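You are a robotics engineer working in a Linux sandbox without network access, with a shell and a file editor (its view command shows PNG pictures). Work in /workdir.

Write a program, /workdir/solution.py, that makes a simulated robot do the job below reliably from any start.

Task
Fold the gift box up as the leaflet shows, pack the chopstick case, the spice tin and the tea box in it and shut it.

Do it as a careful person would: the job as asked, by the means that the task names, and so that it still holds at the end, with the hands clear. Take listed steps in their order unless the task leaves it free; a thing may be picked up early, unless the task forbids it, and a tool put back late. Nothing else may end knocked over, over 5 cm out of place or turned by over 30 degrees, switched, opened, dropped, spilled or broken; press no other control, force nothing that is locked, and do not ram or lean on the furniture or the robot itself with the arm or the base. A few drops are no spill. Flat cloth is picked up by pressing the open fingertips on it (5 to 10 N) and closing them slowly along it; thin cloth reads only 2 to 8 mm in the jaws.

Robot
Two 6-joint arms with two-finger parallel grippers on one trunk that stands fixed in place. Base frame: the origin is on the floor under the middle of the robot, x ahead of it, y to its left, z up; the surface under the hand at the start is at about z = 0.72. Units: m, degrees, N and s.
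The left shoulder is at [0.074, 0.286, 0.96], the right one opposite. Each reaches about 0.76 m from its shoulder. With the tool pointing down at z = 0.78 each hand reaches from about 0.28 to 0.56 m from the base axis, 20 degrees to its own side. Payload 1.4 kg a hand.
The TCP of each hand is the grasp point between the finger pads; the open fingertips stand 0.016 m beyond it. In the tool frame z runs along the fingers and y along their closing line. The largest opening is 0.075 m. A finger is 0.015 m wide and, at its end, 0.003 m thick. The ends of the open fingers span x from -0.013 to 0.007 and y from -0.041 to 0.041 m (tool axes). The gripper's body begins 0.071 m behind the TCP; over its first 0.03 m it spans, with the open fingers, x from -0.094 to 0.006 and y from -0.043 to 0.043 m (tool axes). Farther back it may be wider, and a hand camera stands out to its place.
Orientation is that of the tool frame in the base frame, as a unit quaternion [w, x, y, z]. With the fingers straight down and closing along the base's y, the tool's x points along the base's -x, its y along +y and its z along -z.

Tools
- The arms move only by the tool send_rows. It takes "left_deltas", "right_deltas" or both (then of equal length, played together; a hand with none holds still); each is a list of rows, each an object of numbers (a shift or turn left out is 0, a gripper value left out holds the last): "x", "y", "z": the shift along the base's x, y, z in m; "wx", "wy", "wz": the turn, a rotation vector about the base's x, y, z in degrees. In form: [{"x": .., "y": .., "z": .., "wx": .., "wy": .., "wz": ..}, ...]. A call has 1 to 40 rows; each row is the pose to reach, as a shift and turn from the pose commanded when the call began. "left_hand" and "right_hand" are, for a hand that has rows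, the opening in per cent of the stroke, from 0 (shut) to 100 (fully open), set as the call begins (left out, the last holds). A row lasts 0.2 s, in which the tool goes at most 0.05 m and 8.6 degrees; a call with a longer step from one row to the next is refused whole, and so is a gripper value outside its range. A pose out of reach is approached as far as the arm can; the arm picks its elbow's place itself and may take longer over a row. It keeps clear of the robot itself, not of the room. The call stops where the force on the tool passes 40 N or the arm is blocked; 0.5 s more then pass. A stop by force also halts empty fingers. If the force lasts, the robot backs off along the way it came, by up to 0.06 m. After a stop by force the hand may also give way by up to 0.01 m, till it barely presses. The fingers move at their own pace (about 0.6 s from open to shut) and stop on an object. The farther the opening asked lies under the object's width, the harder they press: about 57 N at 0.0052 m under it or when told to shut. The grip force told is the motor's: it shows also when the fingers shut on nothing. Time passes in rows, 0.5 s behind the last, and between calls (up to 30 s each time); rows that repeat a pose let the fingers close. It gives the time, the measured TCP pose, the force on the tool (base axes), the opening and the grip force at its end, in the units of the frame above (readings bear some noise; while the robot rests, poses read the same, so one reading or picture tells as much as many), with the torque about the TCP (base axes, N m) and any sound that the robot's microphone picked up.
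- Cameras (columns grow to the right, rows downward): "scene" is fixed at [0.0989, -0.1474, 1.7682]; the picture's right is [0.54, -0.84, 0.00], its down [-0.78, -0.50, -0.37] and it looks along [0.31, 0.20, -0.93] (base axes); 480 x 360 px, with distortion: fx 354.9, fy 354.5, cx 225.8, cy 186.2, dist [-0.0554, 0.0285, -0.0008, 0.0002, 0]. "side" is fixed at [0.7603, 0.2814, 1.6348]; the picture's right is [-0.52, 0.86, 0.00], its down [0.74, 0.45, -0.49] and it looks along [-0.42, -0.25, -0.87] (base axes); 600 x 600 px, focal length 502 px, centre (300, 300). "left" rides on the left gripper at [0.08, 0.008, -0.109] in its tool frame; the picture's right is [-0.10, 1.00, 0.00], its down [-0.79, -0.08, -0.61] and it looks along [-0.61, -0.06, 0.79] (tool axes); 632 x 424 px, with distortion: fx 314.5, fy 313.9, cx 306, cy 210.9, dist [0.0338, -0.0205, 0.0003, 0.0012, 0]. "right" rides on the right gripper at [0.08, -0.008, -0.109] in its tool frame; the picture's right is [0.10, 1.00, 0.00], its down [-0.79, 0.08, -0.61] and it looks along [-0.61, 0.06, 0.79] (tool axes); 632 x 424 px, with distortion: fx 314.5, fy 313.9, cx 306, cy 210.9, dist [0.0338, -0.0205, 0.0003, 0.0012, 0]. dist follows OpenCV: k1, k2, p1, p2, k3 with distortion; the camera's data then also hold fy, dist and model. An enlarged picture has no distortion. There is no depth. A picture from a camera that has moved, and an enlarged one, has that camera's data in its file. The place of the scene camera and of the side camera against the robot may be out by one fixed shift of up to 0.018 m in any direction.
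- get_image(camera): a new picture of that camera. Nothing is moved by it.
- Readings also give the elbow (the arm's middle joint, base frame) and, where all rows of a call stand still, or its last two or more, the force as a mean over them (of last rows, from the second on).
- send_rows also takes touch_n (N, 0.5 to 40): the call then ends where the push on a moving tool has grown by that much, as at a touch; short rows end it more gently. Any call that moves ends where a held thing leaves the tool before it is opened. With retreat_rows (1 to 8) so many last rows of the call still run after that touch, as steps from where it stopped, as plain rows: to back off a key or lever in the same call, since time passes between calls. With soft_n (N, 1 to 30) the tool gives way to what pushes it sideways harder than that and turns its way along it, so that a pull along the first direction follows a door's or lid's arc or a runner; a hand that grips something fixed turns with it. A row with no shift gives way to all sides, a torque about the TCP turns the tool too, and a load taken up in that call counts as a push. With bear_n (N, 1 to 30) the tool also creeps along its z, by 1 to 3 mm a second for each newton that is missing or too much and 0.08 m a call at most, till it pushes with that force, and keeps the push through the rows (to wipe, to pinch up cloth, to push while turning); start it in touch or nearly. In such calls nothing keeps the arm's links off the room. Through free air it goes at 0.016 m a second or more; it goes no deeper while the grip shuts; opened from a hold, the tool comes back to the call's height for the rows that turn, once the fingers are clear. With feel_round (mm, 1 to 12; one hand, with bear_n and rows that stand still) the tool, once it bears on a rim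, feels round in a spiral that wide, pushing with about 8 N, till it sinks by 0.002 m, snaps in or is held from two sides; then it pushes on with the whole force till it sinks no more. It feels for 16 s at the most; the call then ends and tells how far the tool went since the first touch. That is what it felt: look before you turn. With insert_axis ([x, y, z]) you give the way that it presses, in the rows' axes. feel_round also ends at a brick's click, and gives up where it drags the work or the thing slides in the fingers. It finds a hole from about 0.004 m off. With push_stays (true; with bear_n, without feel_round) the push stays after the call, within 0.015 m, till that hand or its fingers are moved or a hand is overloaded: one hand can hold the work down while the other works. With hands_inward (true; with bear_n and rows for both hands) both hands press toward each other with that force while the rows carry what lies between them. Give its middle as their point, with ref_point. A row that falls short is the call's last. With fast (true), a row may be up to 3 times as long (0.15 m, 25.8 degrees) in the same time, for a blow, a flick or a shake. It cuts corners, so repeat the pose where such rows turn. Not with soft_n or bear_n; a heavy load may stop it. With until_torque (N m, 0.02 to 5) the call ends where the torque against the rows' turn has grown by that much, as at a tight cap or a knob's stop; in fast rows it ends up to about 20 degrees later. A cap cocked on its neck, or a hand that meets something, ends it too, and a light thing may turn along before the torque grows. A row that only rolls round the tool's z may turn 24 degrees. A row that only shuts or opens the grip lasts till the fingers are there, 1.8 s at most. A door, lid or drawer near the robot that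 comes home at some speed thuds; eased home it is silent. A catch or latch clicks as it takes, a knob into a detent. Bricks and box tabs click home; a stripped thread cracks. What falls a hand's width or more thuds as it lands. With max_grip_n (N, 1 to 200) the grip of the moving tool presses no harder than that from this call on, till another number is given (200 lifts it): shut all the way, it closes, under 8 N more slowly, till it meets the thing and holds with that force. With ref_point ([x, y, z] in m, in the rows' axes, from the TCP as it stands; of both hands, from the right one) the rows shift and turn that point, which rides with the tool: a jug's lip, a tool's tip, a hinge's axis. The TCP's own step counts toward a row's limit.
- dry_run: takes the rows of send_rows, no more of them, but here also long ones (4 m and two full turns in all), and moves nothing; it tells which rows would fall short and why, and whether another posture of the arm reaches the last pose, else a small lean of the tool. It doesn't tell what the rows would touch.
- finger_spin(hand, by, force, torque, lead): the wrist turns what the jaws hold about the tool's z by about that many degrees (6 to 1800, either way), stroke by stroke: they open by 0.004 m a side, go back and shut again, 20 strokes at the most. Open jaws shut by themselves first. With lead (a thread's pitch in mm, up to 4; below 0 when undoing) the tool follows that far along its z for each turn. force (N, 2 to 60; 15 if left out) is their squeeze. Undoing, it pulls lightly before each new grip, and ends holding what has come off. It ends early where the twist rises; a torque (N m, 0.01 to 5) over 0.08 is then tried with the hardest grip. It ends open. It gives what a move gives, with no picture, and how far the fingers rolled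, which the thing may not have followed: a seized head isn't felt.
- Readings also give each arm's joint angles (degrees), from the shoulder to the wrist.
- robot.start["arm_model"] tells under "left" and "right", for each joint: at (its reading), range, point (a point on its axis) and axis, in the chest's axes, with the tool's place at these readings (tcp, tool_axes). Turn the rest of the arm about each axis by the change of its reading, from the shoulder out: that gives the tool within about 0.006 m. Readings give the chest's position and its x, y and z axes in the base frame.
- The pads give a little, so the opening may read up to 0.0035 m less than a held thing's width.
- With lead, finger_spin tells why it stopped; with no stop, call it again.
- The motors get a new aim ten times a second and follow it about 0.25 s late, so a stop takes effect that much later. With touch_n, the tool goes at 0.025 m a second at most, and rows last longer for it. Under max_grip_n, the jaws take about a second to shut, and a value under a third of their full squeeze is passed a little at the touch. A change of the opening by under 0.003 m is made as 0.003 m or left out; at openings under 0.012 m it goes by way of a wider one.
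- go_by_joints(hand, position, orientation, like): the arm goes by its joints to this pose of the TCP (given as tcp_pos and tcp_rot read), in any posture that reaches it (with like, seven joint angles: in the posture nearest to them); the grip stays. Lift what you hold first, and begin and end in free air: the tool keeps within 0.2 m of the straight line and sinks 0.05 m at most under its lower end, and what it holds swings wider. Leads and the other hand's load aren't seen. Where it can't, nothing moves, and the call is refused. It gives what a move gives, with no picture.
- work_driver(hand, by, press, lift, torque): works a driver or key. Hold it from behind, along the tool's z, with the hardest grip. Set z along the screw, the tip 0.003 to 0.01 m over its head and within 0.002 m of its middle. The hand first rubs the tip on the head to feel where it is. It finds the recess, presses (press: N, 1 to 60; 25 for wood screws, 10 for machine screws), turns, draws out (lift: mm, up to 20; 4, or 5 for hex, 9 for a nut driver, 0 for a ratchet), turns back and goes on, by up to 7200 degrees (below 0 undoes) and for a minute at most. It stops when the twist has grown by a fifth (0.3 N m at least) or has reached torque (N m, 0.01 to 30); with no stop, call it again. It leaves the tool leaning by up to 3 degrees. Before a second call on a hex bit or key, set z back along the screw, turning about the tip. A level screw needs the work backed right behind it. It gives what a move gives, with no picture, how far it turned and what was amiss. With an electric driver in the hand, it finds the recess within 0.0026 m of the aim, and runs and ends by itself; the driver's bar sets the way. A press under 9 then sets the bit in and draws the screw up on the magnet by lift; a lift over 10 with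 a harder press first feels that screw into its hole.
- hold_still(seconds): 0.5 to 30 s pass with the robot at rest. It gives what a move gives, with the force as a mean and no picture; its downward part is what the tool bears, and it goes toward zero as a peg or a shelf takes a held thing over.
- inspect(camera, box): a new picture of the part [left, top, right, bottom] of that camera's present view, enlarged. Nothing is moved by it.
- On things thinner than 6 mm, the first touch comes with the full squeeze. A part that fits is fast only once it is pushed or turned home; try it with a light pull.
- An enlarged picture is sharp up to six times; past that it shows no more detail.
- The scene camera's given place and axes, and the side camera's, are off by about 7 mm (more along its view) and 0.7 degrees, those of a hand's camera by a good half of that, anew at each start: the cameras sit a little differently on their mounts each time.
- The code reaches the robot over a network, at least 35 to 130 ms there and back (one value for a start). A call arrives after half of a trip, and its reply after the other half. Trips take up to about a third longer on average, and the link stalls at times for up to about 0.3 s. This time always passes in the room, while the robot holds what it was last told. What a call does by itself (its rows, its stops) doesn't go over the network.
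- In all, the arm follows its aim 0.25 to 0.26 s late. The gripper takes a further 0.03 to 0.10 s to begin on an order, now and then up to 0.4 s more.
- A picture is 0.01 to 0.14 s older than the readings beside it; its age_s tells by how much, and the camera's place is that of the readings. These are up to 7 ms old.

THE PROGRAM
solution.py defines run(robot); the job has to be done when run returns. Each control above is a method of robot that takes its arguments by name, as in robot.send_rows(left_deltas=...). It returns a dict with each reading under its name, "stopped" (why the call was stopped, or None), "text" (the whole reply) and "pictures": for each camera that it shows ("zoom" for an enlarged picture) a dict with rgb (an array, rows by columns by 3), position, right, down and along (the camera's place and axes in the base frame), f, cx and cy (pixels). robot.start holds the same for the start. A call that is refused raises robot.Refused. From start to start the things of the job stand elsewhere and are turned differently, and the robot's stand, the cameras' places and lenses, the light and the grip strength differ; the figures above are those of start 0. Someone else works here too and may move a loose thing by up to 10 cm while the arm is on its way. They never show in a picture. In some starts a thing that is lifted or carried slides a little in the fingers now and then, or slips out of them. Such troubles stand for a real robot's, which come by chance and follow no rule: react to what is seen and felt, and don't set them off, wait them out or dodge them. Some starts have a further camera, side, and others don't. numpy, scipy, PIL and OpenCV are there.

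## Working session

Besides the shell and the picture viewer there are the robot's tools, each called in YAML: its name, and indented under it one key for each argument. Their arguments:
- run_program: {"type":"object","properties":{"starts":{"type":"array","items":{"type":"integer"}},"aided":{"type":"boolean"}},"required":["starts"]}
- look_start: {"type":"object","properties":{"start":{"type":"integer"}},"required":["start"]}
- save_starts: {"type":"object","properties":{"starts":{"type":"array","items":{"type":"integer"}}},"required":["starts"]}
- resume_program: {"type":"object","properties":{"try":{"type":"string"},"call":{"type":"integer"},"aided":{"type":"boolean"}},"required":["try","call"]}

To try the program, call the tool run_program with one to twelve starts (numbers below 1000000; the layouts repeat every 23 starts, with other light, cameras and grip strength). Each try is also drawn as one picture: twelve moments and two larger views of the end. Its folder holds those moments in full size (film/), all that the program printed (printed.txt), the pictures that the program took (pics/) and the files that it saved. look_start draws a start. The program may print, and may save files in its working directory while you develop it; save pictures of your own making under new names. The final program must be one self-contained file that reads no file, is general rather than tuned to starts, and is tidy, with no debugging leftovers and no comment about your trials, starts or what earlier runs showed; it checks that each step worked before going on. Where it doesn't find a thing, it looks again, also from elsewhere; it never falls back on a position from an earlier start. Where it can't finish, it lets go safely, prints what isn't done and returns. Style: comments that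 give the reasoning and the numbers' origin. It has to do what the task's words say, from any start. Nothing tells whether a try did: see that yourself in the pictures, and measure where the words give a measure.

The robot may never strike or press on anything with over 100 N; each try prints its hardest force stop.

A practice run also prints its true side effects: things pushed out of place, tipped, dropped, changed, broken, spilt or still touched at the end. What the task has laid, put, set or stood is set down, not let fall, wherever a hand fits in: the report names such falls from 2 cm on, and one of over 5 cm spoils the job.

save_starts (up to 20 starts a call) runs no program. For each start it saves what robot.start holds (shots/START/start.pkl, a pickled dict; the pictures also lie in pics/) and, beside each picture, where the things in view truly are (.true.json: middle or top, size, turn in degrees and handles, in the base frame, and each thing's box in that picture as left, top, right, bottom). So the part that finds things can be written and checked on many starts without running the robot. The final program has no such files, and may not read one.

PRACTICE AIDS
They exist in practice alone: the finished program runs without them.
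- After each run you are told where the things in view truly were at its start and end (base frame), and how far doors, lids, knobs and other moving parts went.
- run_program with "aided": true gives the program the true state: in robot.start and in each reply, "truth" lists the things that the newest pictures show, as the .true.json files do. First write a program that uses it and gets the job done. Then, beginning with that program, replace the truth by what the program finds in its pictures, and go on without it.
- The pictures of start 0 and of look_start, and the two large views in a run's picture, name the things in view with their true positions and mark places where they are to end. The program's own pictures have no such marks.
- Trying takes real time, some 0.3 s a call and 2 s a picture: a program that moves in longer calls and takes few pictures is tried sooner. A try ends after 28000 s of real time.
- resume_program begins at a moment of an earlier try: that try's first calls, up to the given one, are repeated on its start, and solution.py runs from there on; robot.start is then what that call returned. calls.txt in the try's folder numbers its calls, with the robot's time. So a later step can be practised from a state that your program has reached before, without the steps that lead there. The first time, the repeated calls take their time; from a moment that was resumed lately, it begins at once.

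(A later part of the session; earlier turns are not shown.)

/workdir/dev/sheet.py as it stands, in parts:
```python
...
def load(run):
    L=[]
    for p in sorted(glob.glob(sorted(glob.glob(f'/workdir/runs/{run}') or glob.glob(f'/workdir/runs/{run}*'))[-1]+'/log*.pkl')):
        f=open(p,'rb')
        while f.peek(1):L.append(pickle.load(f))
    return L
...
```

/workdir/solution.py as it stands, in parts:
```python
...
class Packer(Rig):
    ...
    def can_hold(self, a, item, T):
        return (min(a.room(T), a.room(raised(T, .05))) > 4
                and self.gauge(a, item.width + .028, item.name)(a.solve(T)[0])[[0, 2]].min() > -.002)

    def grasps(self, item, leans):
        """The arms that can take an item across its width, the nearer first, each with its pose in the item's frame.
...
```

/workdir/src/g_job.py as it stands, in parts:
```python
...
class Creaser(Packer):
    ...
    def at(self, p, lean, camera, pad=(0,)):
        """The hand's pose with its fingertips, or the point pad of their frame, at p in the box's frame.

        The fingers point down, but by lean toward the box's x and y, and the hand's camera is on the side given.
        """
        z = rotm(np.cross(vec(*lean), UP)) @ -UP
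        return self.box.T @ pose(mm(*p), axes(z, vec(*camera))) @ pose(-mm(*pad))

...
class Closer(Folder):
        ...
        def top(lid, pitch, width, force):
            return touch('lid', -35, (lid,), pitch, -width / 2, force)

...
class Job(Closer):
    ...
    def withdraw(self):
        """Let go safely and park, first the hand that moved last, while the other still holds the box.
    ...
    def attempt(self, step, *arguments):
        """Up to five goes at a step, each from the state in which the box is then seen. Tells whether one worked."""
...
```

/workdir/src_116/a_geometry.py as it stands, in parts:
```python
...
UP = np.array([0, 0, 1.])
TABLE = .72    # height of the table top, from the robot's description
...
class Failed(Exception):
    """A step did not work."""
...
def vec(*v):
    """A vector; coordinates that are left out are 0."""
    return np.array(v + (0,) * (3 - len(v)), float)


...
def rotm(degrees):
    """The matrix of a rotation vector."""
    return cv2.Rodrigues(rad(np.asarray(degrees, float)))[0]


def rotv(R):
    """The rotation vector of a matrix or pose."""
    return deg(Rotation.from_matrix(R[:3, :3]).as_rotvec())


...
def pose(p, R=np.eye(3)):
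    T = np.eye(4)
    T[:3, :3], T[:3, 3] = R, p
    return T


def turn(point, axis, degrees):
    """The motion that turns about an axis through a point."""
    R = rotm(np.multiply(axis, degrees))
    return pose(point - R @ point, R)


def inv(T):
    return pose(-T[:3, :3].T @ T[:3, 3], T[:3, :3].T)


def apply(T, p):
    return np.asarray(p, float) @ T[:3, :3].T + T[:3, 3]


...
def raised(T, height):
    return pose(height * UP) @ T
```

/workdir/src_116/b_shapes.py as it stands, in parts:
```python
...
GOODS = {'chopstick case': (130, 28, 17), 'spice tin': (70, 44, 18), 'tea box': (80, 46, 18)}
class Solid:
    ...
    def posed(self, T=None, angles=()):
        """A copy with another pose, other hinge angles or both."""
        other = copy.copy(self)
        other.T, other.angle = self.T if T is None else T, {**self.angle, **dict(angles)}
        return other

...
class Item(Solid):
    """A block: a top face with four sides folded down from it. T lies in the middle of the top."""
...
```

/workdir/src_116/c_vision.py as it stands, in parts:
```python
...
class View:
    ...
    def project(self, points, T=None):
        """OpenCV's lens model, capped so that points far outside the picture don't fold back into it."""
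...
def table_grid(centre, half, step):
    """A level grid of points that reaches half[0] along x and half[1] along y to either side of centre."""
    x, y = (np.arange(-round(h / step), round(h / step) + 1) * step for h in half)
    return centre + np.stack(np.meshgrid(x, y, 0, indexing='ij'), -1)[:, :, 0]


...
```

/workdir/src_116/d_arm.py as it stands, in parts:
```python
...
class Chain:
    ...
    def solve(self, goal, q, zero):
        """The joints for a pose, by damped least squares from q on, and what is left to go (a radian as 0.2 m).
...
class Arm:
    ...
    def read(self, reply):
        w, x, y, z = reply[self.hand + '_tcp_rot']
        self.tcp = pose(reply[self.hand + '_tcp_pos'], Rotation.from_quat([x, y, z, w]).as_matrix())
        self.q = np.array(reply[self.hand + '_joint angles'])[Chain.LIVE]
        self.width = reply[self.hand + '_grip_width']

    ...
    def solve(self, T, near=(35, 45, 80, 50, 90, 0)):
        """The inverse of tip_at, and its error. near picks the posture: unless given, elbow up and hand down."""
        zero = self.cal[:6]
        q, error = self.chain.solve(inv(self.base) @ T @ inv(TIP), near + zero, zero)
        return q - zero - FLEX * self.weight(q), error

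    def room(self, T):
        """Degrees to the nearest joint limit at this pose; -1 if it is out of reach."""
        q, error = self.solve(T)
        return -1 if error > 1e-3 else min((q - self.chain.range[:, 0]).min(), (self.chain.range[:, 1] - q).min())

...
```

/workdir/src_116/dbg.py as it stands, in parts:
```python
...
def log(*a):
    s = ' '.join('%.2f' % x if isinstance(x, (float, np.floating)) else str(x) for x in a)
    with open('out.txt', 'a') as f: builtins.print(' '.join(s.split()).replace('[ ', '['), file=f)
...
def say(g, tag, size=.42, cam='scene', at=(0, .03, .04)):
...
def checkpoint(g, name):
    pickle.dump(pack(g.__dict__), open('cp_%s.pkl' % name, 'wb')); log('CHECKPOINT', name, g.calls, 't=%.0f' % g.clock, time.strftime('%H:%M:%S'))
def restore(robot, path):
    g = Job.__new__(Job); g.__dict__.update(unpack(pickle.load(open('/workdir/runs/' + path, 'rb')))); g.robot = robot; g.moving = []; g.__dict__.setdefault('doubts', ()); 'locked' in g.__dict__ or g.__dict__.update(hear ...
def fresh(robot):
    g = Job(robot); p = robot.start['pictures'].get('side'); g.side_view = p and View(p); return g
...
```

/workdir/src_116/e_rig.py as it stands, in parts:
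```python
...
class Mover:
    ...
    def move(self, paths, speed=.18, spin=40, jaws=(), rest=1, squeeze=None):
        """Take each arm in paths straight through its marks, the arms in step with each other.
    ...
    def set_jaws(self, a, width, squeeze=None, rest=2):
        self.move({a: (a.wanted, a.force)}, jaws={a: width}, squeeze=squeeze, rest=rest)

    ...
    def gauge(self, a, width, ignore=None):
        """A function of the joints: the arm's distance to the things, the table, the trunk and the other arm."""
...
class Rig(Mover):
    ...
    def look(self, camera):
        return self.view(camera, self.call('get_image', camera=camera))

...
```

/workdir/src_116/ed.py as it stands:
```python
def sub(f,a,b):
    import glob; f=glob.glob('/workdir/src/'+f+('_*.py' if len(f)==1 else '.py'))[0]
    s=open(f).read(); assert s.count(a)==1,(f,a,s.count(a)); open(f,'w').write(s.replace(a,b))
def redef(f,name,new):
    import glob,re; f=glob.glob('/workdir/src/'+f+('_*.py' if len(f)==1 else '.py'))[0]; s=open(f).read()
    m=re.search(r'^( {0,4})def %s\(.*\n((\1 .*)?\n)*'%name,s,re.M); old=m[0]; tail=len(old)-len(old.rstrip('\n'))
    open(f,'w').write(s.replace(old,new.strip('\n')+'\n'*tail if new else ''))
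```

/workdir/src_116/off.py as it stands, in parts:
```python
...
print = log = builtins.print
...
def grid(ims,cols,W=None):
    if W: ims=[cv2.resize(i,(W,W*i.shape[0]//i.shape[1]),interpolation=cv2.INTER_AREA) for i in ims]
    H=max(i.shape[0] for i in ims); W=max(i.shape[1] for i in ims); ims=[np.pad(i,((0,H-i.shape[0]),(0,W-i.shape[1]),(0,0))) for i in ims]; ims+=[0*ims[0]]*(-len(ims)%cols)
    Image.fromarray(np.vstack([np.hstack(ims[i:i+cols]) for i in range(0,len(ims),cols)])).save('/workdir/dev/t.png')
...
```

View /workdir/dev/t.png

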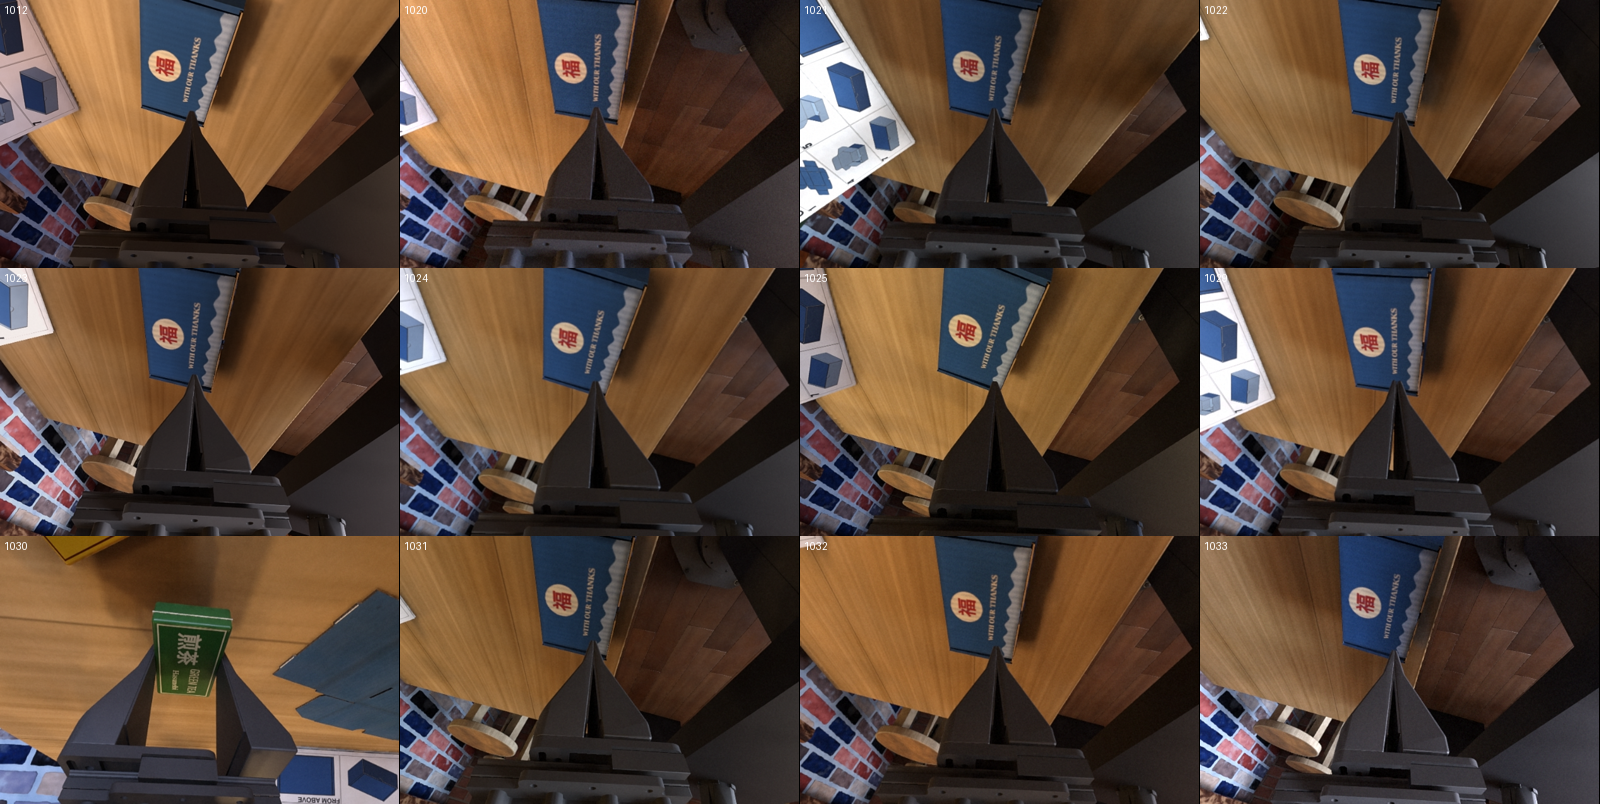

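```bash
cd /workdir && cat src/ed.py src/mk src/fin src/dbg.py && ls runs/109_start115 && grep -l "has been moved" runs/*/*.txt | wc -l && grep -H "has been moved\|left the tool" runs/{096,104,106,109}_*/*.txt | cut -c1-150 | head -30
```

```text
def sub(f,a,b):
    import glob; f=glob.glob('/workdir/src/'+f+('_*.py' if len(f)==1 else '.py'))[0]
    s=open(f).read(); assert s.count(a)==1,(f,a,s.count(a)); open(f,'w').write(s.replace(a,b))
def redef(f,name,new):
    import glob,re; f=glob.glob('/workdir/src/'+f+('_*.py' if len(f)==1 else '.py'))[0]; s=open(f).read()
    m=re.search(r'^( {0,4})def %s\(.*\n((\1 .*)?\n)*'%name,s,re.M); old=m[0]; tail=len(old)-len(old.rstrip('\n'))
    open(f,'w').write(s.replace(old,new.strip('\n')+'\n'*tail if new else ''))
#!/usr/bin/env python3
# mk [RUN_startN/cp_name] [last step] : writes x.py and builds.  env SHOW=a,b AID=1
import sys,os
A=lambda f,*x:'; '.join('g.%s(%s)'%(f,repr(v) if v else '') if os.environ.get('ONCE') else 'assert g.attempt(g.%s%s)'%(f,', %r'%v if v else '') for v in x or [0])
S=[('cal',A('survey')),('edges',A('edges')),('walls',A('walls')),('ears',A('ears',-1,1)),('side',A('side',1)),('sides',A('side',-1)),('pack',A('pack','spice tin','tea box','chopstick case')),('tidy',A('tidy')),('wings',A('wing',1,-1)),('tuck',A('tuck')),('shut',A('shut'))]
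specs=[x.split('/') for x in sys.argv[1:] if '/' in x]; last=([x for x in sys.argv[1:] if '/' not in x] or ['shut'])[0]; specs=[(x+[last])[:3] for x in specs]
L=['SHOW = %r'%os.environ.get('SHOW','').split(','),'STEPS = %r'%S,'@guarded','def run(robot):','    g, first, last = '+('resume(robot, %r)'%specs if specs else 'fresh(robot), None, %r'%last),'    N = [None] + [n for n, _ in STEPS]','    for n, c in STEPS[N.index(first):N.index(last)]: exec(c); checkpoint(g, n)']
open('/workdir/src/x.py','w').write(os.environ.get('PRE','')+'\n'+'\n'.join(L)+'\n'); os.system('/workdir/src/b')
#!/usr/bin/env python3
# builds the clean final solution.py
import glob,re,ast
parts=[''.join(l for l in open(f) if not l.strip().startswith(('say(','log(','checkpoint('))).strip('\n') for f in sorted(glob.glob('/workdir/src/[a-h]_*.py'))]
s='\n\n\n'.join(parts)+'\n'; ast.parse(s); open('/workdir/solution.py','w').write(s)
print(s.count('\n'),'lines; longest',max(map(len,s.split('\n'))))
import builtins, os, sys, pickle, time
np.set_printoptions(precision=1, suppress=True, linewidth=200)
def log(*a):
    s = ' '.join('%.2f' % x if isinstance(x, (float, np.floating)) else str(x) for x in a)
    with open('out.txt', 'a') as f: builtins.print(' '.join(s.split()).replace('[ ', '['), file=f)
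print = log
Rig.calls = 0; Rig.align = None; Rig.true = {}; Rig.clock = 0
def truth(r):
    return {t['name'].replace('gift box ', ''): t for t in r.get('truth') or []}
def short(n):
    return ''.join(w[0] for w in n.split()) if ' ' in n else n
def true_box(T):
    b = T['gift box']; yaw = rad(b['yaw'])
    ref = {'front wall': (0, -.056), 'back wall': (0, .056), 'left outer wall': (-.0907, 0), 'right outer wall': (.0907, 0)}
    P = np.array([(0, 0)] + [ref[n] for n in ref if n in T]); Q = np.array([b['centre'][:2]] + [T[n]['pivot'][:2] for n in ref if n in T])
    p = (P - P.mean(0)) @ [1, 1j]; q = (Q - Q.mean(0)) @ [1, 1j]
    R = rotm([0, 0, deg(np.angle((q * p.conj()).sum() + .004 * np.exp(1j * yaw)))])
    return pose([*(Q - P @ R[:2, :2].T).mean(0), 0.72], R)
def angles(T):
    s = ' '.join('%s=%.0f' % (short(n), t['now']) for n, t in sorted(T.items()) if abs(t.get('now', 0)) > 1.5 and not (n != 'back wall' and abs(t['now'] - 90) < 2.5 and n.split()[-1] in ('ear', 'top', 'wall')))
    b = T.get('gift box')
    return s + (' | box %d %d %d' % (b['centre'][0] * 1e3, b['centre'][1] * 1e3, b['yaw']) + (' tilt %d' % b['tilt'] if b['tilt'] else '') if b else '')
def wrap(cls, name):
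    def deco(f):
        inner = getattr(cls, name); setattr(cls, name, lambda g, *a, **k: f(g, inner, *a, **k))
    return deco
@wrap(Rig, 'call')
def _(g, inner, control, **k):
    Rig.last = g; r = inner(g, control, **k); g.calls += 1; g.clock = r.get('time_s', g.clock)
    if r.get('pictures'): g.true = truth(r)
    else:
        for a in g.both: a.felt = r.get(a.hand + '_ft_force', (0, 0, 0))
        extra = [l[:150] for l in r['text'].split('\n') if not l.startswith(('time_s', 'left_', 'right_', 'chest', 'left joints allow', 'right joints allow', 'stops so far'))]
        if extra: log('!%d' % g.calls, *extra)
        if r['stopped'] and 'force' in r['stopped'] and g.box.T is not None: say(g, 'STOP', cam='side', size=.5, at=(0, -.03, .08))
    return r
@wrap(Rig, 'view')
def _(g, inner, camera, r):
    v = inner(g, camera, r); f = sys._getframe(3)
    if camera == 'scene': g.seen = g.true
    e = dict(tag=f.f_code.co_name, cam=camera, n=g.calls, pic=next(iter(r['pictures'].values())), T=v.T, wood=g.wood[camera], spheres=[a.spheres(a.q, a.width) for a in g.both], tips=[a.tip for a in g.both],
             truth=g.true, align=g.align, box=(g.box.T, dict(g.box.angle)), items={n: i.T for n, i in g.items.items()})
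    with open('log%02d.pkl' % (g.calls // 50), 'ab') as f: pickle.dump(e, f)
    return v
def miss(g, T, truly, period=360):
    E = inv(g.align @ truly) @ T; return np.r_[E[:2, 3] * 1e3, (rotv(E)[2] + period / 2) % period - period / 2]
@wrap(Rig, 'locate')
def _(g, inner, hinges=(), hands=(), **k):
    g.box.__dict__.setdefault('points', 0); g.box.__dict__.setdefault('share', 0)
    try: return inner(g, hinges, hands, **k)
    finally:
        b = g.box; T = g.seen
        if g.align is None and 'gift box' in T: g.align = b.T @ inv(true_box(T))
        log('#%d locate' % g.calls, b.points, b.share, 'err', miss(g, b.T, true_box(T)) if 'gift box' in T else np.r_[b.T[:2, 3] * 1e3, rotv(b.T)[2]].round(), *['%s %.0f' % (short(n), b.angle[n]) + ('/%.0f' % T[n]['now'] if n in T else '') for n in PANELS if n in hinges or n in T and abs(T[n]['now'] - b.angle[n]) > (5 if b.angle[n] else 12)])
def say(g, tag, size=.42, cam='scene', at=(0, .03, .04)):
    s = ''; B = g.box.T
    for a in g.both:
        if gap(a.wanted, a.park)[0] > .02: s += ' %s %s e%s' % (a.hand[0].upper(), (apply(inv(B), a.tip[:3, 3]) * 1e3).round().astype(int), (B[:3, :3].T @ (a.tip - a.wanted)[:3, 3] * 1e3).round().astype(int)) + (' w%.0f' % (a.width * 1e3)) * int(a.width > .001) + (' f%s q%s' % ((B[:3, :3].T @ a.felt).round().astype(int), a.q.round().astype(int)) if 'force' in SHOW else '')
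    if size and (tag == 'STOP' or sys._getframe(1).f_code.co_name in SHOW):
        v = g.scene if cam == 'scene' or g.side_view is None else g.side_view; p = apply(B, at); u = v.project(p); h = v.f[0] * size / norm(p - v.T[:3, 3]) / 2 * v.size / v.size[1]
        r = g.call('inspect', camera='scene' if v is g.scene else 'side', box=np.r_[np.maximum(u - h, 0), np.minimum(u + h, v.size)].astype(int).tolist()); s += ' | ' + angles(g.true)
        with open('log%02d.pkl' % (g.calls // 50), 'ab') as f: pickle.dump(dict(tag=tag, n=g.calls, pic=r['pictures']['zoom']), f)
    log('#%d' % g.calls, tag, s)
SHOW = ()
def pack(o):
    if isinstance(o, Solid): return ('Solid', o.name, o.T, o.angle)
    if isinstance(o, (Arm, Chain, View)): return ('obj', type(o).__name__, pack(o.__dict__))
    return {k: pack(v) for k, v in o.items() if k not in ('robot', 'both', 'moving')} if isinstance(o, dict) else o
def unpack(o):
    if isinstance(o, tuple) and o and isinstance(o[0], str):
        if o[0] == 'Solid':
            s = (Item(o[1]) if o[1] in GOODS else Solid(o[1], PANELS, 1.6, 0.)).posed(*o[2:]); s.points = 0; s.share = 0.; return s
        if o[0] == 'obj':
            c = globals()[o[1]]; x = c.__new__(c); x.__dict__.update(unpack(o[2])); return x
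    return {k: unpack(v) for k, v in o.items()} if isinstance(o, dict) else o
def checkpoint(g, name):
    pickle.dump(pack(g.__dict__), open('cp_%s.pkl' % name, 'wb')); log('CHECKPOINT', name, g.calls, 't=%.0f' % g.clock, time.strftime('%H:%M:%S'))
def restore(robot, path):
    g = Job.__new__(Job); g.__dict__.update(unpack(pickle.load(open('/workdir/runs/' + path, 'rb')))); g.robot = robot; g.moving = []; g.__dict__.setdefault('doubts', ()); 'locked' in g.__dict__ or g.__dict__.update(heard=[], locked={s for s in SIDE if g.box.angle[SIDE[s] + ' inner wall'] > 80}); g.both = tuple(g.arm.values()); return g
def fresh(robot):
    g = Job(robot); p = robot.start['pictures'].get('side'); g.side_view = p and View(p); return g
def guarded(f):
    def run(robot):
        try: f(robot)
        except Exception:
            import traceback; log([(f.name, f.lineno) for f in traceback.extract_tb(sys.exc_info()[2])][1:], repr(sys.exc_info()[1]))
        with contextlib.suppress(Exception): 'stay' in SHOW or Rig.last.withdraw()
    return run

def item_error(g, it):
    t = g.seen.get(it.name)
    return miss(g, it.T, pose(t['centre'], rotm(t['yaw'] * UP)), 180).round() if t and g.align is not None else (it.T[:2, 3] * 1e3).round()
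def closeup(g, a, tag, half=40):
    v = View(g.robot.start['pictures'][a.hand]) if False else None
    p = apply(inv(a.eye), (0, 0, 0)); u = np.array([310, 211]) + 314 * p[:2] / p[2]
    r = g.call('inspect', camera=a.hand, box=np.r_[u - (1.5 * half, half), u + (1.5 * half, half)].astype(int).tolist())
    with open('log%02d.pkl' % (g.calls // 50), 'ab') as f: pickle.dump(dict(tag=tag, n=g.calls, pic=r['pictures']['zoom']), f)
    say(g, tag + ' ' + angles(g.true) + ' f%s' % (g.box.T[:3, :3].T @ a.felt).round(), 0)
def resume(robot, specs):
    import glob
    r = robot.start if 'left_joint angles' in robot.start else robot.hold_still(seconds=.5); q = np.r_[r['left_joint angles'], r['right_joint angles']]
    G = [(restore(robot, p[14:]), name, last) for run, name, last in specs for p in glob.glob('/workdir/runs/%s/cp_%s.pkl' % (run + '_start*' * ('_' not in run), name))]
    g, name, last = min(G, key=lambda o: norm(np.r_[o[0].arm[-1].q, o[0].arm[1].q] - np.delete(q, (2, 9))) + abs(o[0].clock - r['time_s']) / 10); g.calls += r is not robot.start; return g, name, last
calls.txt
cp_cal.pkl
cp_ears.pkl
cp_edges.pkl
cp_pack.pkl
cp_shut.pkl
cp_side.pkl
cp_sides.pkl
cp_tuck.pkl
cp_walls.pkl
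cp_wings.pkl
film
film.png
log00.pkl
log01.pkl
log02.pkl
log03.pkl
log04.pkl
log05.pkl
log06.pkl
log07.pkl
log08.pkl
log09.pkl
out.txt
pics
printed.txt
solution.py
28
runs/096_start28/out.txt:pack: the chopstick case has been moved
runs/096_start29/out.txt:!386 stopped in row 3 (left hand): the held thing left the tool; the commanded pose is now the measured one
runs/096_start29/out.txt:!442 stopped in row 12 (left hand): the held thing left the tool; the commanded pose is now the measured one
runs/096_start32/out.txt:!305 stopped in row 2 (right hand): the held thing left the tool; the commanded pose is now the measured one
runs/096_start36/out.txt:!346 stopped in row 3 (right hand): the held thing left the tool; the commanded pose is now the measured one
runs/096_start36/out.txt:!393 stopped in row 3 (right hand): the held thing left the tool; the commanded pose is now the measured one
runs/096_start42/out.txt:edges: the spice tin has been moved
runs/096_start54/out.txt:!355 stopped in row 3 (left hand): the held thing left the tool; the commanded pose is now the measured one
runs/096_start54/out.txt:!393 stopped in row 2 (left hand): the held thing left the tool; the commanded pose is now the measured one
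runs/104_start48/out.txt:pack: the chopstick case has been moved
runs/104_start48/out.txt:pack: the chopstick case has been moved
runs/104_start48/out.txt:pack: the chopstick case has been moved
runs/104_start48/out.txt:pack: the chopstick case has been moved
runs/104_start48/out.txt:pack: the chopstick case has been moved
runs/104_start52/out.txt:edges: the spice tin has been moved
runs/104_start59/out.txt:edges: the chopstick case has been moved
runs/104_start59/out.txt:edges: the chopstick case has been moved
runs/104_start59/out.txt:edges: the chopstick case has been moved
runs/104_start59/out.txt:edges: the chopstick case has been moved
runs/104_start59/out.txt:edges: the chopstick case has been moved
runs/104_start61/out.txt:edges: the chopstick case has been moved
runs/104_start61/out.txt:tuck: the box has been moved
runs/104_start68/out.txt:edges: the tea box has been moved
runs/104_start85/out.txt:!449 stopped in row 4 (right hand): the held thing left the tool; the commanded pose is now the measured one
runs/104_start85/out.txt:!467 stopped in row 3 (right hand): the held thing left the tool; the commanded pose is now the measured one
runs/106_start100/out.txt:side: the box has been moved
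runs/106_start105/out.txt:pack: the tea box has been moved
runs/106_start59/out.txt:edges: the spice tin has been moved
runs/106_start59/out.txt:!102 stopped in row 1 (right hand): the held thing left the tool; the commanded pose is now the measured one
runs/106_start59/out.txt:edges: stopped in row 1 (right hand): the held thing left the tool; the commanded pose is now the measured one
```

```bash
cd /workdir && python3 - <<'E'
import sys; sys.path.insert(0,'src')
from ed import sub
sub('f','''        log('width', a.width * 1e3)
        if abs(a.width - item.width) > .006:
''','''        log('width', a.width * 1e3)
        if abs(a.width - item.height) < .004:
            self.lay_flat(a, item.posed(T @ inv(grasp)))
            raise Failed(f'the {item.name} stood on its side')
        if abs(a.width - item.width) > .006:
''')
sub('f','''    def slide(self, a):
''','''    def lay_flat(self, a, item):
        """A gripped item stands on its narrow side, as it may after a slip. Roll it about a lower edge, whichever
        suits the arm better, well past the 31 degrees at which the stoutest one tips, and draw the fingers off it."""
        rolls = [item.T @ turn(item.height * vec(0, way / 2, -1), vec(-way), 48) @ inv(item.T) for way in (1, -1)]
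        T = max((raised(roll @ a.wanted, .004) for roll in rolls), key=a.room)
        self.move({a: [raised(a.wanted, .004), T]}, .03, 25)
        say(self, 'rolled')
        self.set_jaws(a, item.height + .006, rest=3)
        self.move({a: T @ pose(-item.width * UP)}, .03)
        say(self, 'off')

    def slide(self, a):
''')
E
cat src/off.py src/t17.py | head -60
```

```text
import glob
for f in sorted(glob.glob('/workdir/src/[a-g]_*.py'))+['/workdir/src/dbg.py']: exec(open(f).read())
print = log = builtins.print
sys.path.insert(0,'/workdir/dev'); from sheet import load
from PIL import Image
def review(e):
    v=View(e['pic']); v.T=e['T'].copy(); v.balance(e['wood'])
    for s in e['spheres']: v.hide(*s)
    return v
def grid(ims,cols,W=None):
    if W: ims=[cv2.resize(i,(W,W*i.shape[0]//i.shape[1]),interpolation=cv2.INTER_AREA) for i in ims]
    H=max(i.shape[0] for i in ims); W=max(i.shape[1] for i in ims); ims=[np.pad(i,((0,H-i.shape[0]),(0,W-i.shape[1]),(0,0))) for i in ims]; ims+=[0*ims[0]]*(-len(ims)%cols)
    Image.fromarray(np.vstack([np.hstack(ims[i:i+cols]) for i in range(0,len(ims),cols)])).save('/workdir/dev/t.png')
def draw(v,thing,screen=None,tag=''):
    im=(255*(v.rgb/255)**.7*(.6+.4*v.clear[...,None])).astype('u1'); k,p,uv,n,o=v.edges(thing,screen); d,ok=v.find_edges(thing,uv,n,o,3)
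    for u,g_,oo in zip(uv,ok&(abs(d)<2),o): cv2.circle(im,tuple(np.round(u).astype(int).tolist()),1,((0,255,0) if oo else (255,255,0)) if g_ else (255,0,0) if oo else (255,0,255),-1)
    cv2.putText(im,tag,(3,16),0,.55,(255,255,255),2); return im
def near(g,a,T,w=0,panels=('lid','tuck flap','left lid wing','right lid wing'),first=0):
    q,e=a.solve(T); P,r=a.spheres(q,w); P,r=P[first:],r[first:]; k,p=g.box.skin; names=list(PANELS); ok=np.isin(k,[names.index(n) for n in panels])&np.array([Solid.within(g.box.hulls[i]-(0,0,.002),x[None])[0] for i,x in zip(k,p)])
    d,j=cKDTree(g.box.place(k[ok],p[ok])).query(P); i=(d-r).argmin(); return round((d-r)[i]*1e3) if e<3e-3 else -99,i+first
exec(open('/workdir/src/off.py').read())
if not os.path.exists('/tmp/under.pkl'):
    A=[]
    for d in sorted(glob.glob('/workdir/runs/10[69]_*')+glob.glob('/workdir/runs/110_*')):
        m=re.search(r'CHECKPOINT pack (\d+)',open(d+'/out.txt').read())
        if not m: continue
        n=int(m[1]); f=open(d+'/log%02d.pkl'%(n//50),'rb')
        while (e:=pickle.load(f))['n']!=n: pass
        A.append((d[14:].replace('start',''),e))
    pickle.dump(A,open('/tmp/under.pkl','wb'))
ims=[]
for st,e in pickle.load(open('/tmp/under.pkl','rb')):
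    v=review(e); box=Solid('gift box',PANELS,1.6,0.).posed(*e['box']); out=[]
    def spot(n):
        it=Item(n); it=it.posed(e['items'][n],dict.fromkeys(it.panels,-150))
        gs,sc=search([v],it,(.05,.05),range(-90,90,6),.002,box); s=max((fit([v],f,(12,8,4,3),screen=box) for f in (gs,it)),key=lambda s:s.points); return s,sc
    c=spot('chopstick case')[0]
    if len(sys.argv)>1: v.hide(apply(c.T,np.outer(np.linspace(-.055,.055,12),vec(1))),[.017]*12)
    for n in 'spice tin','tea box':
        s,sc=spot(n); t=e['truth'][n]; T=e['align']@pose(t['centre'],rotm(t['yaw']*UP))
        lo=[apply(inv(box.T)@X,s.corners[0])[:,1].min()*1e3 for X in (s.T,T)]
        out.append('%.2f %d %.2f front %.0f/%.0f'%(sc,s.points,s.share,*lo))
    print(st,' | '.join(out))
```

```bash
cd /workdir && cat > src/t18.py <<'E'
exec(open('/workdir/src/off.py').read())
g=restore(None,'109_start115/cp_sides.pkl')
g.items={n:Item(n) for n in GOODS}
rng=np.random.default_rng(1); res=[]
for i in range(400):
    it=Item('chopstick case'); it=it.posed(pose((rng.uniform(.33,.6),rng.choice([-1,1])*rng.uniform(.2,.48),TABLE+it.height),rotm(rng.uniform(-90,90)*UP)))
    lean=rng.choice([0,15])
    a,gr=next(g.grasps(it,[lean]),(None,None))
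    if not a: continue
    T0=it.T@gr
    rolls=[it.T @ turn(it.height * vec(0, way / 2, -1), vec(-way), 48) @ inv(it.T) for way in (1, -1)]
    T=max((raised(r@T0,.004) for r in rolls),key=a.room)
    c=g.gauge(a,it.height+.006)(a.solve(T)[0])*1e3
    res.append((*it.T[:2,3]*100,rotv(it.T)[2],lean,a.room(T),a.room(T@pose(-.028*UP)),*c))
res=np.array(res); print(len(res),(res[:,4]<0).sum(),(res[:,5]<0).sum()); print(np.percentile(res[:,4:],[0,5,25,50],axis=0)); print(res[res[:,4]<0][:20])
E
python3 src/t18.py
```

```text
368 7 12
[[ -1.   -1.  -37.1   3.9 -23.4 355.4]
 [  8.9   3.9 -28.    4.5 -14.4 451.9]
 [ 28.   24.1  67.5   5.4  35.5 508.2]
 [ 38.2  35.8 126.9   6.4  75.6 538.5]]
[[ 34.1  32.9 -78.8  15.   -1.   -1.  139.4   5.   65.2 550.3]
 [ 34.8 -38.1  80.4  15.   -1.   -1.  150.3   6.  -21.9 556.7]
 [ 35.9  29.6 -83.   15.   -1.   -1.   97.9   3.9  63.7 538.5]
 [ 48.1 -47.5 -20.5   0.   -1.   -1.  185.3   8.8  25.1 552. ]
 [ 51.   41.2  14.6   0.   -1.   -1.  268.2  15.9  26.6 599. ]
 [ 49.7  46.6  25.3   0.   -0.1  -1.  325.3   8.9  25.8 610.1]
 [ 35.8 -37.   85.7  15.   -0.6  -1.  147.1   5.2 -21.6 557. ]]
```

```bash
cd /workdir && python3 - <<'E'
import sys; sys.path.insert(0,'src')
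from ed import sub,redef
redef('f','lay_flat','''
    def lay_flat(self, a, item):
        """Lay down a gripped item that stands on its narrow side, as it may after a slip.

        It is rolled about a lower edge, well past the 31 degrees at which the stoutest item tips, and then slides
        off the lower finger as that is drawn back.
        """
        rolls = [item.T @ turn(item.height * vec(0, way / 2, -1), vec(-way), 48) @ inv(item.T) for way in (1, -1)]
        for T in sorted((raised(roll @ a.wanted, .004) for roll in rolls), key=a.room, reverse=True):
            if self.can_hold(a, item, T):
                self.move({a: [raised(a.wanted, .004), T]}, .03, 25)
                say(self, 'rolled')
                self.set_jaws(a, item.height + .006, rest=3)
                self.move({a: T @ pose(-item.width * UP)}, .03)
                say(self, 'off')
                return
''')
sub('g','''Up to five goes''','''Up to seven goes''')
sub('g','''for count in range(5):''','''for count in range(7):''')
E
src/fin
```

```text
1870 lines; longest 120
```

run_program:
  starts: [1030]

```text
start 1030: the program ran to its end; ended at 1214 s after 529 calls; force stops 0; side effects: none; picture: runs/117_start1030/film.png
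truly, at the start (base frame, m): gift box middle [0.56, -0.128, 0.721], turned 73.0 degrees; chopstick case middle [0.484, 0.2, 0.728], turned -4.0 degrees; gift box inside top [0.556, -0.127, 0.722], turned 73.0 degrees; spice tin middle [0.41, -0.491, 0.729], turned 117.0 degrees; tea box middle [0.38, -0.299, 0.729], turned -9.0 degrees; gift box tuck flap middle [0.315, -0.054, 0.721], turned to -0.0 degrees (shut 90.0, open 0.0); gift box lid middle [0.394, -0.078, 0.721], turned to -0.0 degrees (shut 90.0, open 0.0); gift box right lid wing middle [0.424, 0.024, 0.721], turned to 0.0 degrees (shut 90.0, open 0.0); gift box left lid wing middle [0.362, -0.178, 0.721], turned to 0.0 degrees (shut 90.0, open 0.0); gift box left back ear middle [0.445, -0.211, 0.721], turned to 0.0 degrees (shut 90.0, open 0.0); gift box back wall middle [0.476, -0.102, 0.721], turned to -0.0 degrees (shut 90.0, open 0.0); gift box right back ear middle [0.511, 0.005, 0.721], turned to 0.0 degrees (shut 90.0, open 0.0); gift box left inner wall middle [0.505, -0.308, 0.721], turned to 0.0 degrees (shut 90.0, open 0.0); gift box left wall top middle [0.515, -0.276, 0.721], turned to 0.0 degrees (shut 90.0, open 0.0); gift box left outer wall middle [0.524, -0.244, 0.721], turned to -0.0 degrees (shut 90.0, open 0.0); gift box right outer wall middle [0.595, -0.011, 0.721], turned to -0.0 degrees (shut 90.0, open 0.0)
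truly, at the end (base frame, m): gift box middle [0.387, 0.005, 0.721], turned -85.0 degrees; chopstick case middle [0.392, 0.006, 0.748], turned -85.0 degrees; gift box inside top [0.391, 0.005, 0.722], turned -85.0 degrees; spice tin middle [0.383, 0.035, 0.731], turned -174.0 degrees; tea box middle [0.389, -0.026, 0.731], turned 4.0 degrees
truly, parts that move: gift box tuck flap turns from 90 (shut) to 0 (open) degrees: -0 at the start, -0 to 114.5 on the way, 88.1 at the end; gift box lid turns from 90 (shut) to 0 (open) degrees: -0 at the start, -27.3 to 91.5 on the way, 91.5 at the end; gift box right lid wing turns from 90 (shut) to 0 (open) degrees: 0 at the start, -6.4 to 172 on the way, 95.8 at the end; gift box left lid wing turns from 90 (shut) to 0 (open) degrees: 0 at the start, 0 to 170.3 on the way, 94.2 at the end; gift box left back ear turns from 90 (shut) to 0 (open) degrees: 0 at the start, -6.4 to 157.7 on the way, 89.5 at the end; gift box back wall turns from 90 (shut) to 0 (open) degrees: -0 at the start, -0.1 to 143.2 on the way, 90.7 at the end; gift box right back ear turns from 90 (shut) to 0 (open) degrees: 0 at the start, -6.4 to 160.4 on the way, 89.5 at the end; gift box left inner wall turns from 90 (shut) to 0 (open) degrees: 0 at the start, 0 to 108.8 on the way, 92 at the end
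The box is folded, packed and shut.
```

```bash
cd /workdir && sed -n 62,83p runs/116_start1030/calls.txt | tr '\n' ';'; cat src/b; sed -n '/def survey/,/def presser/p' src/g_job.py; sed -n '/def edges/,/def walls/p' src/g_job.py
```

```text
62 109.4 s send_rows;63 112.5 s send_rows;64 112.8 s inspect;65 113.0 s inspect;66 113.3 s inspect;67 117.5 s send_rows;68 117.6 s inspect;69 117.8 s get_image;70 119.0 s send_rows;71 120.5 s send_rows;72 121.7 s send_rows;73 122.9 s send_rows;74 124.1 s send_rows;75 125.4 s send_rows;76 129.0 s send_rows;77 130.1 s send_rows;78 132.1 s send_rows;79 133.7 s send_rows;80 134.9 s send_rows;81 138.5 s send_rows;82 138.6 s inspect;83 138.8 s get_image;#!/bin/bash
cd /workdir/src; cat [a-g]_*.py dbg.py ${1:-x.py} > ../solution.py; python3 -m py_compile ../solution.py; rm -f ../dev/t.png
    def survey(self):
        """Find the things and calibrate the arms. An item that doesn't show yet is looked for again later."""
        self.find_blank()
        for name in GOODS:
            with contextlib.suppress(Failed):
                self.find(name)
        for a in self.both:
            self.calibrate(a)

    @staticmethod
    def presser(a, p):
    def edges(self):
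        """Bring the box to the site and raise both its ends; the front wall is taken beside its thumb notch."""
        self.drag()
        s = np.sign(self.box.T[1, 1])
        if self.box.angle['tuck flap'] < 14:
            self.raise_edge(self.arm[-s], 'tuck flap', 0, 227.6, 55.2)
        if self.box.angle['front wall'] < 14:
            self.raise_edge(self.arm[s], 'front wall', 28 * s, -56, 61.6)

    def walls(self):
```

save_starts:
  starts: [1030]

```text
shots/1030: start.pkl, pics/000_scene.true.json, pics/000_right.true.json, pics/000_left.true.json, pics/000_side.true.json
```

```bash
cd /workdir && cat > src/x2.py <<'E'
SHOW = ['lay_flat']
@guarded
def run(robot):
    import types
    g = fresh(types.SimpleNamespace(start=pickle.load(open('/workdir/shots/1030/start.pkl', 'rb')))); g.robot = robot
    log(robot.start['text'][:200])
    for a in g.both:
        a.read(robot.start); a.sent, a.goal = a.tcp, a.q
    g.withdraw()
    assert g.attempt(g.survey); checkpoint(g, 'cal')
    assert g.attempt(g.edges); checkpoint(g, 'edges')
E
src/b x2.py
```

```text
(no output)
```

resume_program:
  try: "116_start1030"
  call: 76
  aided: true

```text
start 1030: the program ran to its end; ended at 517 s after 179 calls; force stops 0; side effects: none; picture: runs/119_start1030/film.png
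truly, at the start (base frame, m): gift box middle [0.56, -0.128, 0.721], turned 73.0 degrees; chopstick case middle [0.484, 0.2, 0.728], turned -4.0 degrees; gift box inside top [0.556, -0.127, 0.722], turned 73.0 degrees; spice tin middle [0.41, -0.491, 0.729], turned 117.0 degrees; tea box middle [0.38, -0.299, 0.729], turned -9.0 degrees; gift box tuck flap middle [0.315, -0.054, 0.721], turned to -0.0 degrees (shut 90.0, open 0.0); gift box lid middle [0.394, -0.078, 0.721], turned to -0.0 degrees (shut 90.0, open 0.0); gift box right lid wing middle [0.424, 0.024, 0.721], turned to 0.0 degrees (shut 90.0, open 0.0); gift box left lid wing middle [0.362, -0.178, 0.721], turned to 0.0 degrees (shut 90.0, open 0.0); gift box left back ear middle [0.445, -0.211, 0.721], turned to 0.0 degrees (shut 90.0, open 0.0); gift box back wall middle [0.476, -0.102, 0.721], turned to -0.0 degrees (shut 90.0, open 0.0); gift box right back ear middle [0.511, 0.005, 0.721], turned to 0.0 degrees (shut 90.0, open 0.0); gift box left inner wall middle [0.505, -0.308, 0.721], turned to 0.0 degrees (shut 90.0, open 0.0); gift box left wall top middle [0.515, -0.276, 0.721], turned to 0.0 degrees (shut 90.0, open 0.0); gift box left outer wall middle [0.524, -0.244, 0.721], turned to -0.0 degrees (shut 90.0, open 0.0); gift box right outer wall middle [0.595, -0.011, 0.721], turned to -0.0 degrees (shut 90.0, open 0.0)
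truly, at the end (base frame, m): 
truly, parts that move: gift box tuck flap turns from 90 (shut) to 0 (open) degrees: -0 at the start, -0 to -0 on the way, -0 at the end; gift box lid turns from 90 (shut) to 0 (open) degrees: -0 at the start, -0 to -0 on the way, -0 at the end; gift box right lid wing turns from 90 (shut) to 0 (open) degrees: 0 at the start, 0 to 0 on the way, 0 at the end; gift box left lid wing turns from 90 (shut) to 0 (open) degrees: 0 at the start, 0 to 0 on the way, 0 at the end; gift box left back ear turns from 90 (shut) to 0 (open) degrees: 0 at the start, 0 to 0 on the way, 0 at the end; gift box back wall turns from 90 (shut) to 0 (open) degrees: -0 at the start, -0 to -0 on the way, -0 at the end; gift box right back ear turns from 90 (shut) to 0 (open) degrees: 0 at the start, 0 to 0 on the way, 0 at the end; gift box left inner wall turns from 90 (shut) to 0 (open) degrees: 0 at the start, 0 to 0 on the way, 0 at the end
```

```bash
cd /workdir && grep -v "^sight" runs/118*/out.txt | cut -c1-160 | head -70
```

```text
grep: runs/118*/out.txt: No such file or directory
```

```bash
cd /workdir && cat runs/119*/out.txt | cut -c1-160 | head -50; cat runs/119*/printed.txt
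```

```text
time_s: 129.0 left_tcp_pos: [0.4697, 0.3318, 0.772] left_tcp_rot: [0.111, 0.014, 0.994, 0.016] left_ft_force: [-0.2, 0.1, -0.8] left_ft_torque: [0.02, -0.02, 0.
#15 spot chopstick case 0.38 43 0.48 [473. 241.]
#17 spot spice tin 0.80 48 0.75 [390. -497.]
#19 spot tea box 0.72 46 0.63 [479. -450.]
sight 227 0.89
sight 219 0.98
sight 163 0.81
sight 249 0.91
sight 238 0.86
sight 152 0.86
sight 208 0.87
#35 locate 388 0.97 err [0. 0. 0.]
cal left [-0.2 0.5 -1. -1. -2.4 0.7 -22.6 -1.4 -2.9 0.2 -1.3 0.2 1.1 -1.4 6.7 0.4 -0.1 -0.1] [4. 2. 1.4 3.6 2. 3.2 1.6] 0.04 0.01
sight 182 0.98
sight 157 0.96
sight 178 0.98
sight 138 0.91
sight 128 0.89
sight 234 0.97
sight 213 0.94
sight 147 0.95
#54 locate 388 0.97 err [0. -0. -0.]
cal right [-0.1 0.7 -0.4 -3. 0.8 -4.4 -31.1 -0.8 -0.8 0. -1.5 -0.1 4. -0.9 1.5 0.2 0.1 -0.2] [3.3 3.4 2.6 2.2 3.6 3.5 2.7 2.3] 0.00 0.00
CHECKPOINT cal 54 t=232 04:01:17
#55 spot chopstick case 0.39 42 0.47 [0. -5. -1.]
#56 spot spice tin 0.77 48 0.75 [2. 2. -1.]
#57 spot tea box 0.77 47 0.64 [-1. -0. -1.]
#60 spot chopstick case 0.24 31 0.36 [-0. -4. -1.]
width 16.60
#68 rolled L [348 182 12] e[1 1 -2] w17 | | box 560 -128 73
#71 off L [363 193 32] e[0 -1 -1] w23 | | box 560 -128 73
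edges: the chopstick case stood on its side
#77 locate 388 0.97 err [0. 0. -0.]
#78 spot chopstick case 0.84 73 0.81 [2. -2. -0.]
#79 spot spice tin 0.76 47 0.73 [2. 2. -0.]
#80 spot tea box 0.77 47 0.64 [-1. -0. -1.]
#83 spot chopstick case 0.78 82 0.88 [3. -0. -0.]
width 27.50
#89 taken L [348 178 32] e[-1 -3 2] w28
slide 44 0.96 [3.3 0.1 -2.1] [-0. -0. 0.]
#91 over L [464 212 25] e[0 5 -6] w28
#94 put L [462 211 4] e[-1 2 -4] w36
#97 spot chopstick case 0.77 81 0.91 [478. 365.]
#98 spot spice tin 0.78 48 0.75 [389. -497.]
#99 spot tea box 0.77 46 0.63 [479. -450.]
#100 locate 388 0.97 err [542. -135. 73.]
drag -72.86 0.00 [120. 180.] [-160. 20.]
#103 locate 263 0.96 err [542. -135. 73.]
#108 locate 298 0.75 err [434. -30. 72.]
drag -72.08 1 [100. 160.] [-60. -60.]
```

```bash
cd /workdir && tail -n +51 runs/119*/out.txt | cut -c1-200; python3 dev/sheet.py 119_start1030 4 400 rolled off find slide; python3 -c "
from PIL import Image; print(Image.open('/workdir/dev/t.png').size)"
```

```text
#111 locate 238 0.79 err [433. -30. 72.]
#117 locate 238 0.79 err [360. -36. 0.]
#125 locate 742 0.81 err [388. -46. 23.]
drag -22.56 1 [80. 200.] [-20. -100.]
#128 locate 172 0.69 err [388. -46. 23.]
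#133 locate 331 0.83 err [364. -36. 7.]
drag -6.96 1 [60. 240.] [-20. -100.]
#136 locate 216 0.77 err [364. -37. 7.]
#141 locate 329 0.82 err [363. -35. 5.]
#144 locate 253 0.88 err [363. -35. 5.]
#148 lifted L [2 268 44] e[-2 2 -2] R [-2 149 -1] e[-2 -2 -3]
#160 locate 785 0.85 err [364. -31. 4.] tf 23
#163 locate 177 0.75 err [363. -30. 4.]
#167 lifted L [28 20 1] e[0 -1 -1] R [28 -104 44] e[-4 -6 -8]
#179 locate 773 0.82 err [366. -35. 4.] fw 23
CHECKPOINT edges 179 t=516 04:06:02
(1600, 1800)
```

```bash
cd /workdir && cat > /tmp/v.py <<'E'
exec(open('/workdir/src/off.py').read())
E=load(sys.argv[1]); N=list(map(int,sys.argv[2:]))
grid([e['pic']['rgb'] for e in E if e['n'] in N],4,380)
E
python3 /tmp/v.py 119_start1030 60 68 71 83
```

```text
(no output)
```

View /workdir/dev/t.png

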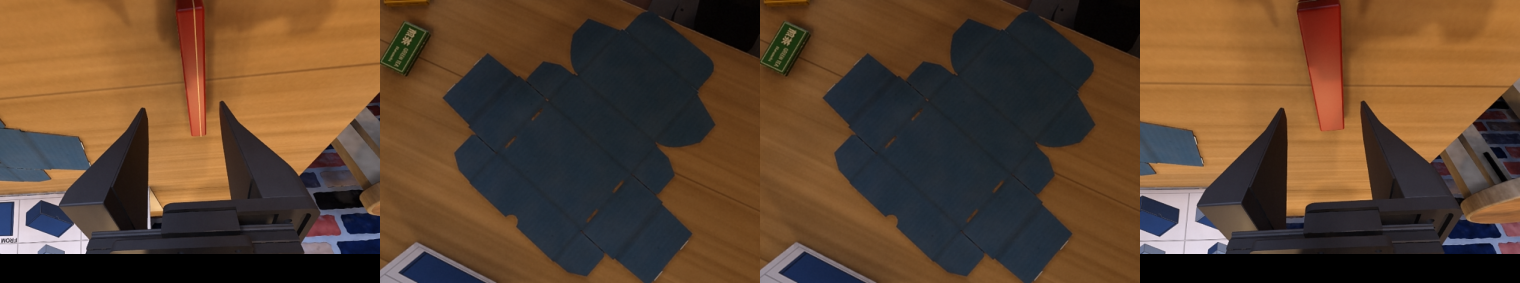

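```bash
cd /workdir && python3 - <<'E'
import sys; sys.path.insert(0,'src')
from ed import sub,redef
redef('f','lay_flat','''
    def lay_flat(self, a, item):
        """Lay down a gripped item that stands on its narrow side, as it may after a slip.

        It is rolled about a lower edge, well past the 31 degrees at which the stoutest item tips, and slides off the
        lower finger as that is drawn back. The pale seam round it runs nearer to its lid, so rolling it away from
        the seam, if the arm can, brings the lid on top.
        """
        view, strip = self.look(a.hand), table_grid((item.width - item.height) * UP, (.03, .0055), .0005)
        pale = view.at(view.rgb[..., 1], view.project(apply(a.tip @ inv(a.wanted) @ item.T, strip))).mean(0)
        seam = np.copysign(1, strip[0, pale.argmax(), 1])
        log('seam', seam, pale.round())
        for way in -seam, seam:
            roll = turn(item.height * vec(0, way / 2, -1), vec(-way), 48)
            T = raised(item.T @ roll @ inv(item.T) @ a.wanted, .004)
            if self.can_hold(a, item, T):
                self.move({a: [raised(a.wanted, .004), T]}, .03, 25)
                self.set_jaws(a, item.height + .006, rest=3)
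                self.move({a: T @ pose(-item.width * UP)}, .03)
                return
''')
E
wc -l runs/119_start1030/calls.txt; sed -n 128,132p runs/119_start1030/calls.txt; cat > src/x2.py <<'E'
@guarded
def run(robot):
    g = restore(robot, '119_start1030/cp_cal.pkl')
    assert g.attempt(g.clear)
E
src/b x2.py
```

```text
255 runs/119_start1030/calls.txt
128 226.6 s get_image
129 232.5 s send_rows
130 232.6 s inspect
131 233.0 s inspect
132 233.2 s inspect
```

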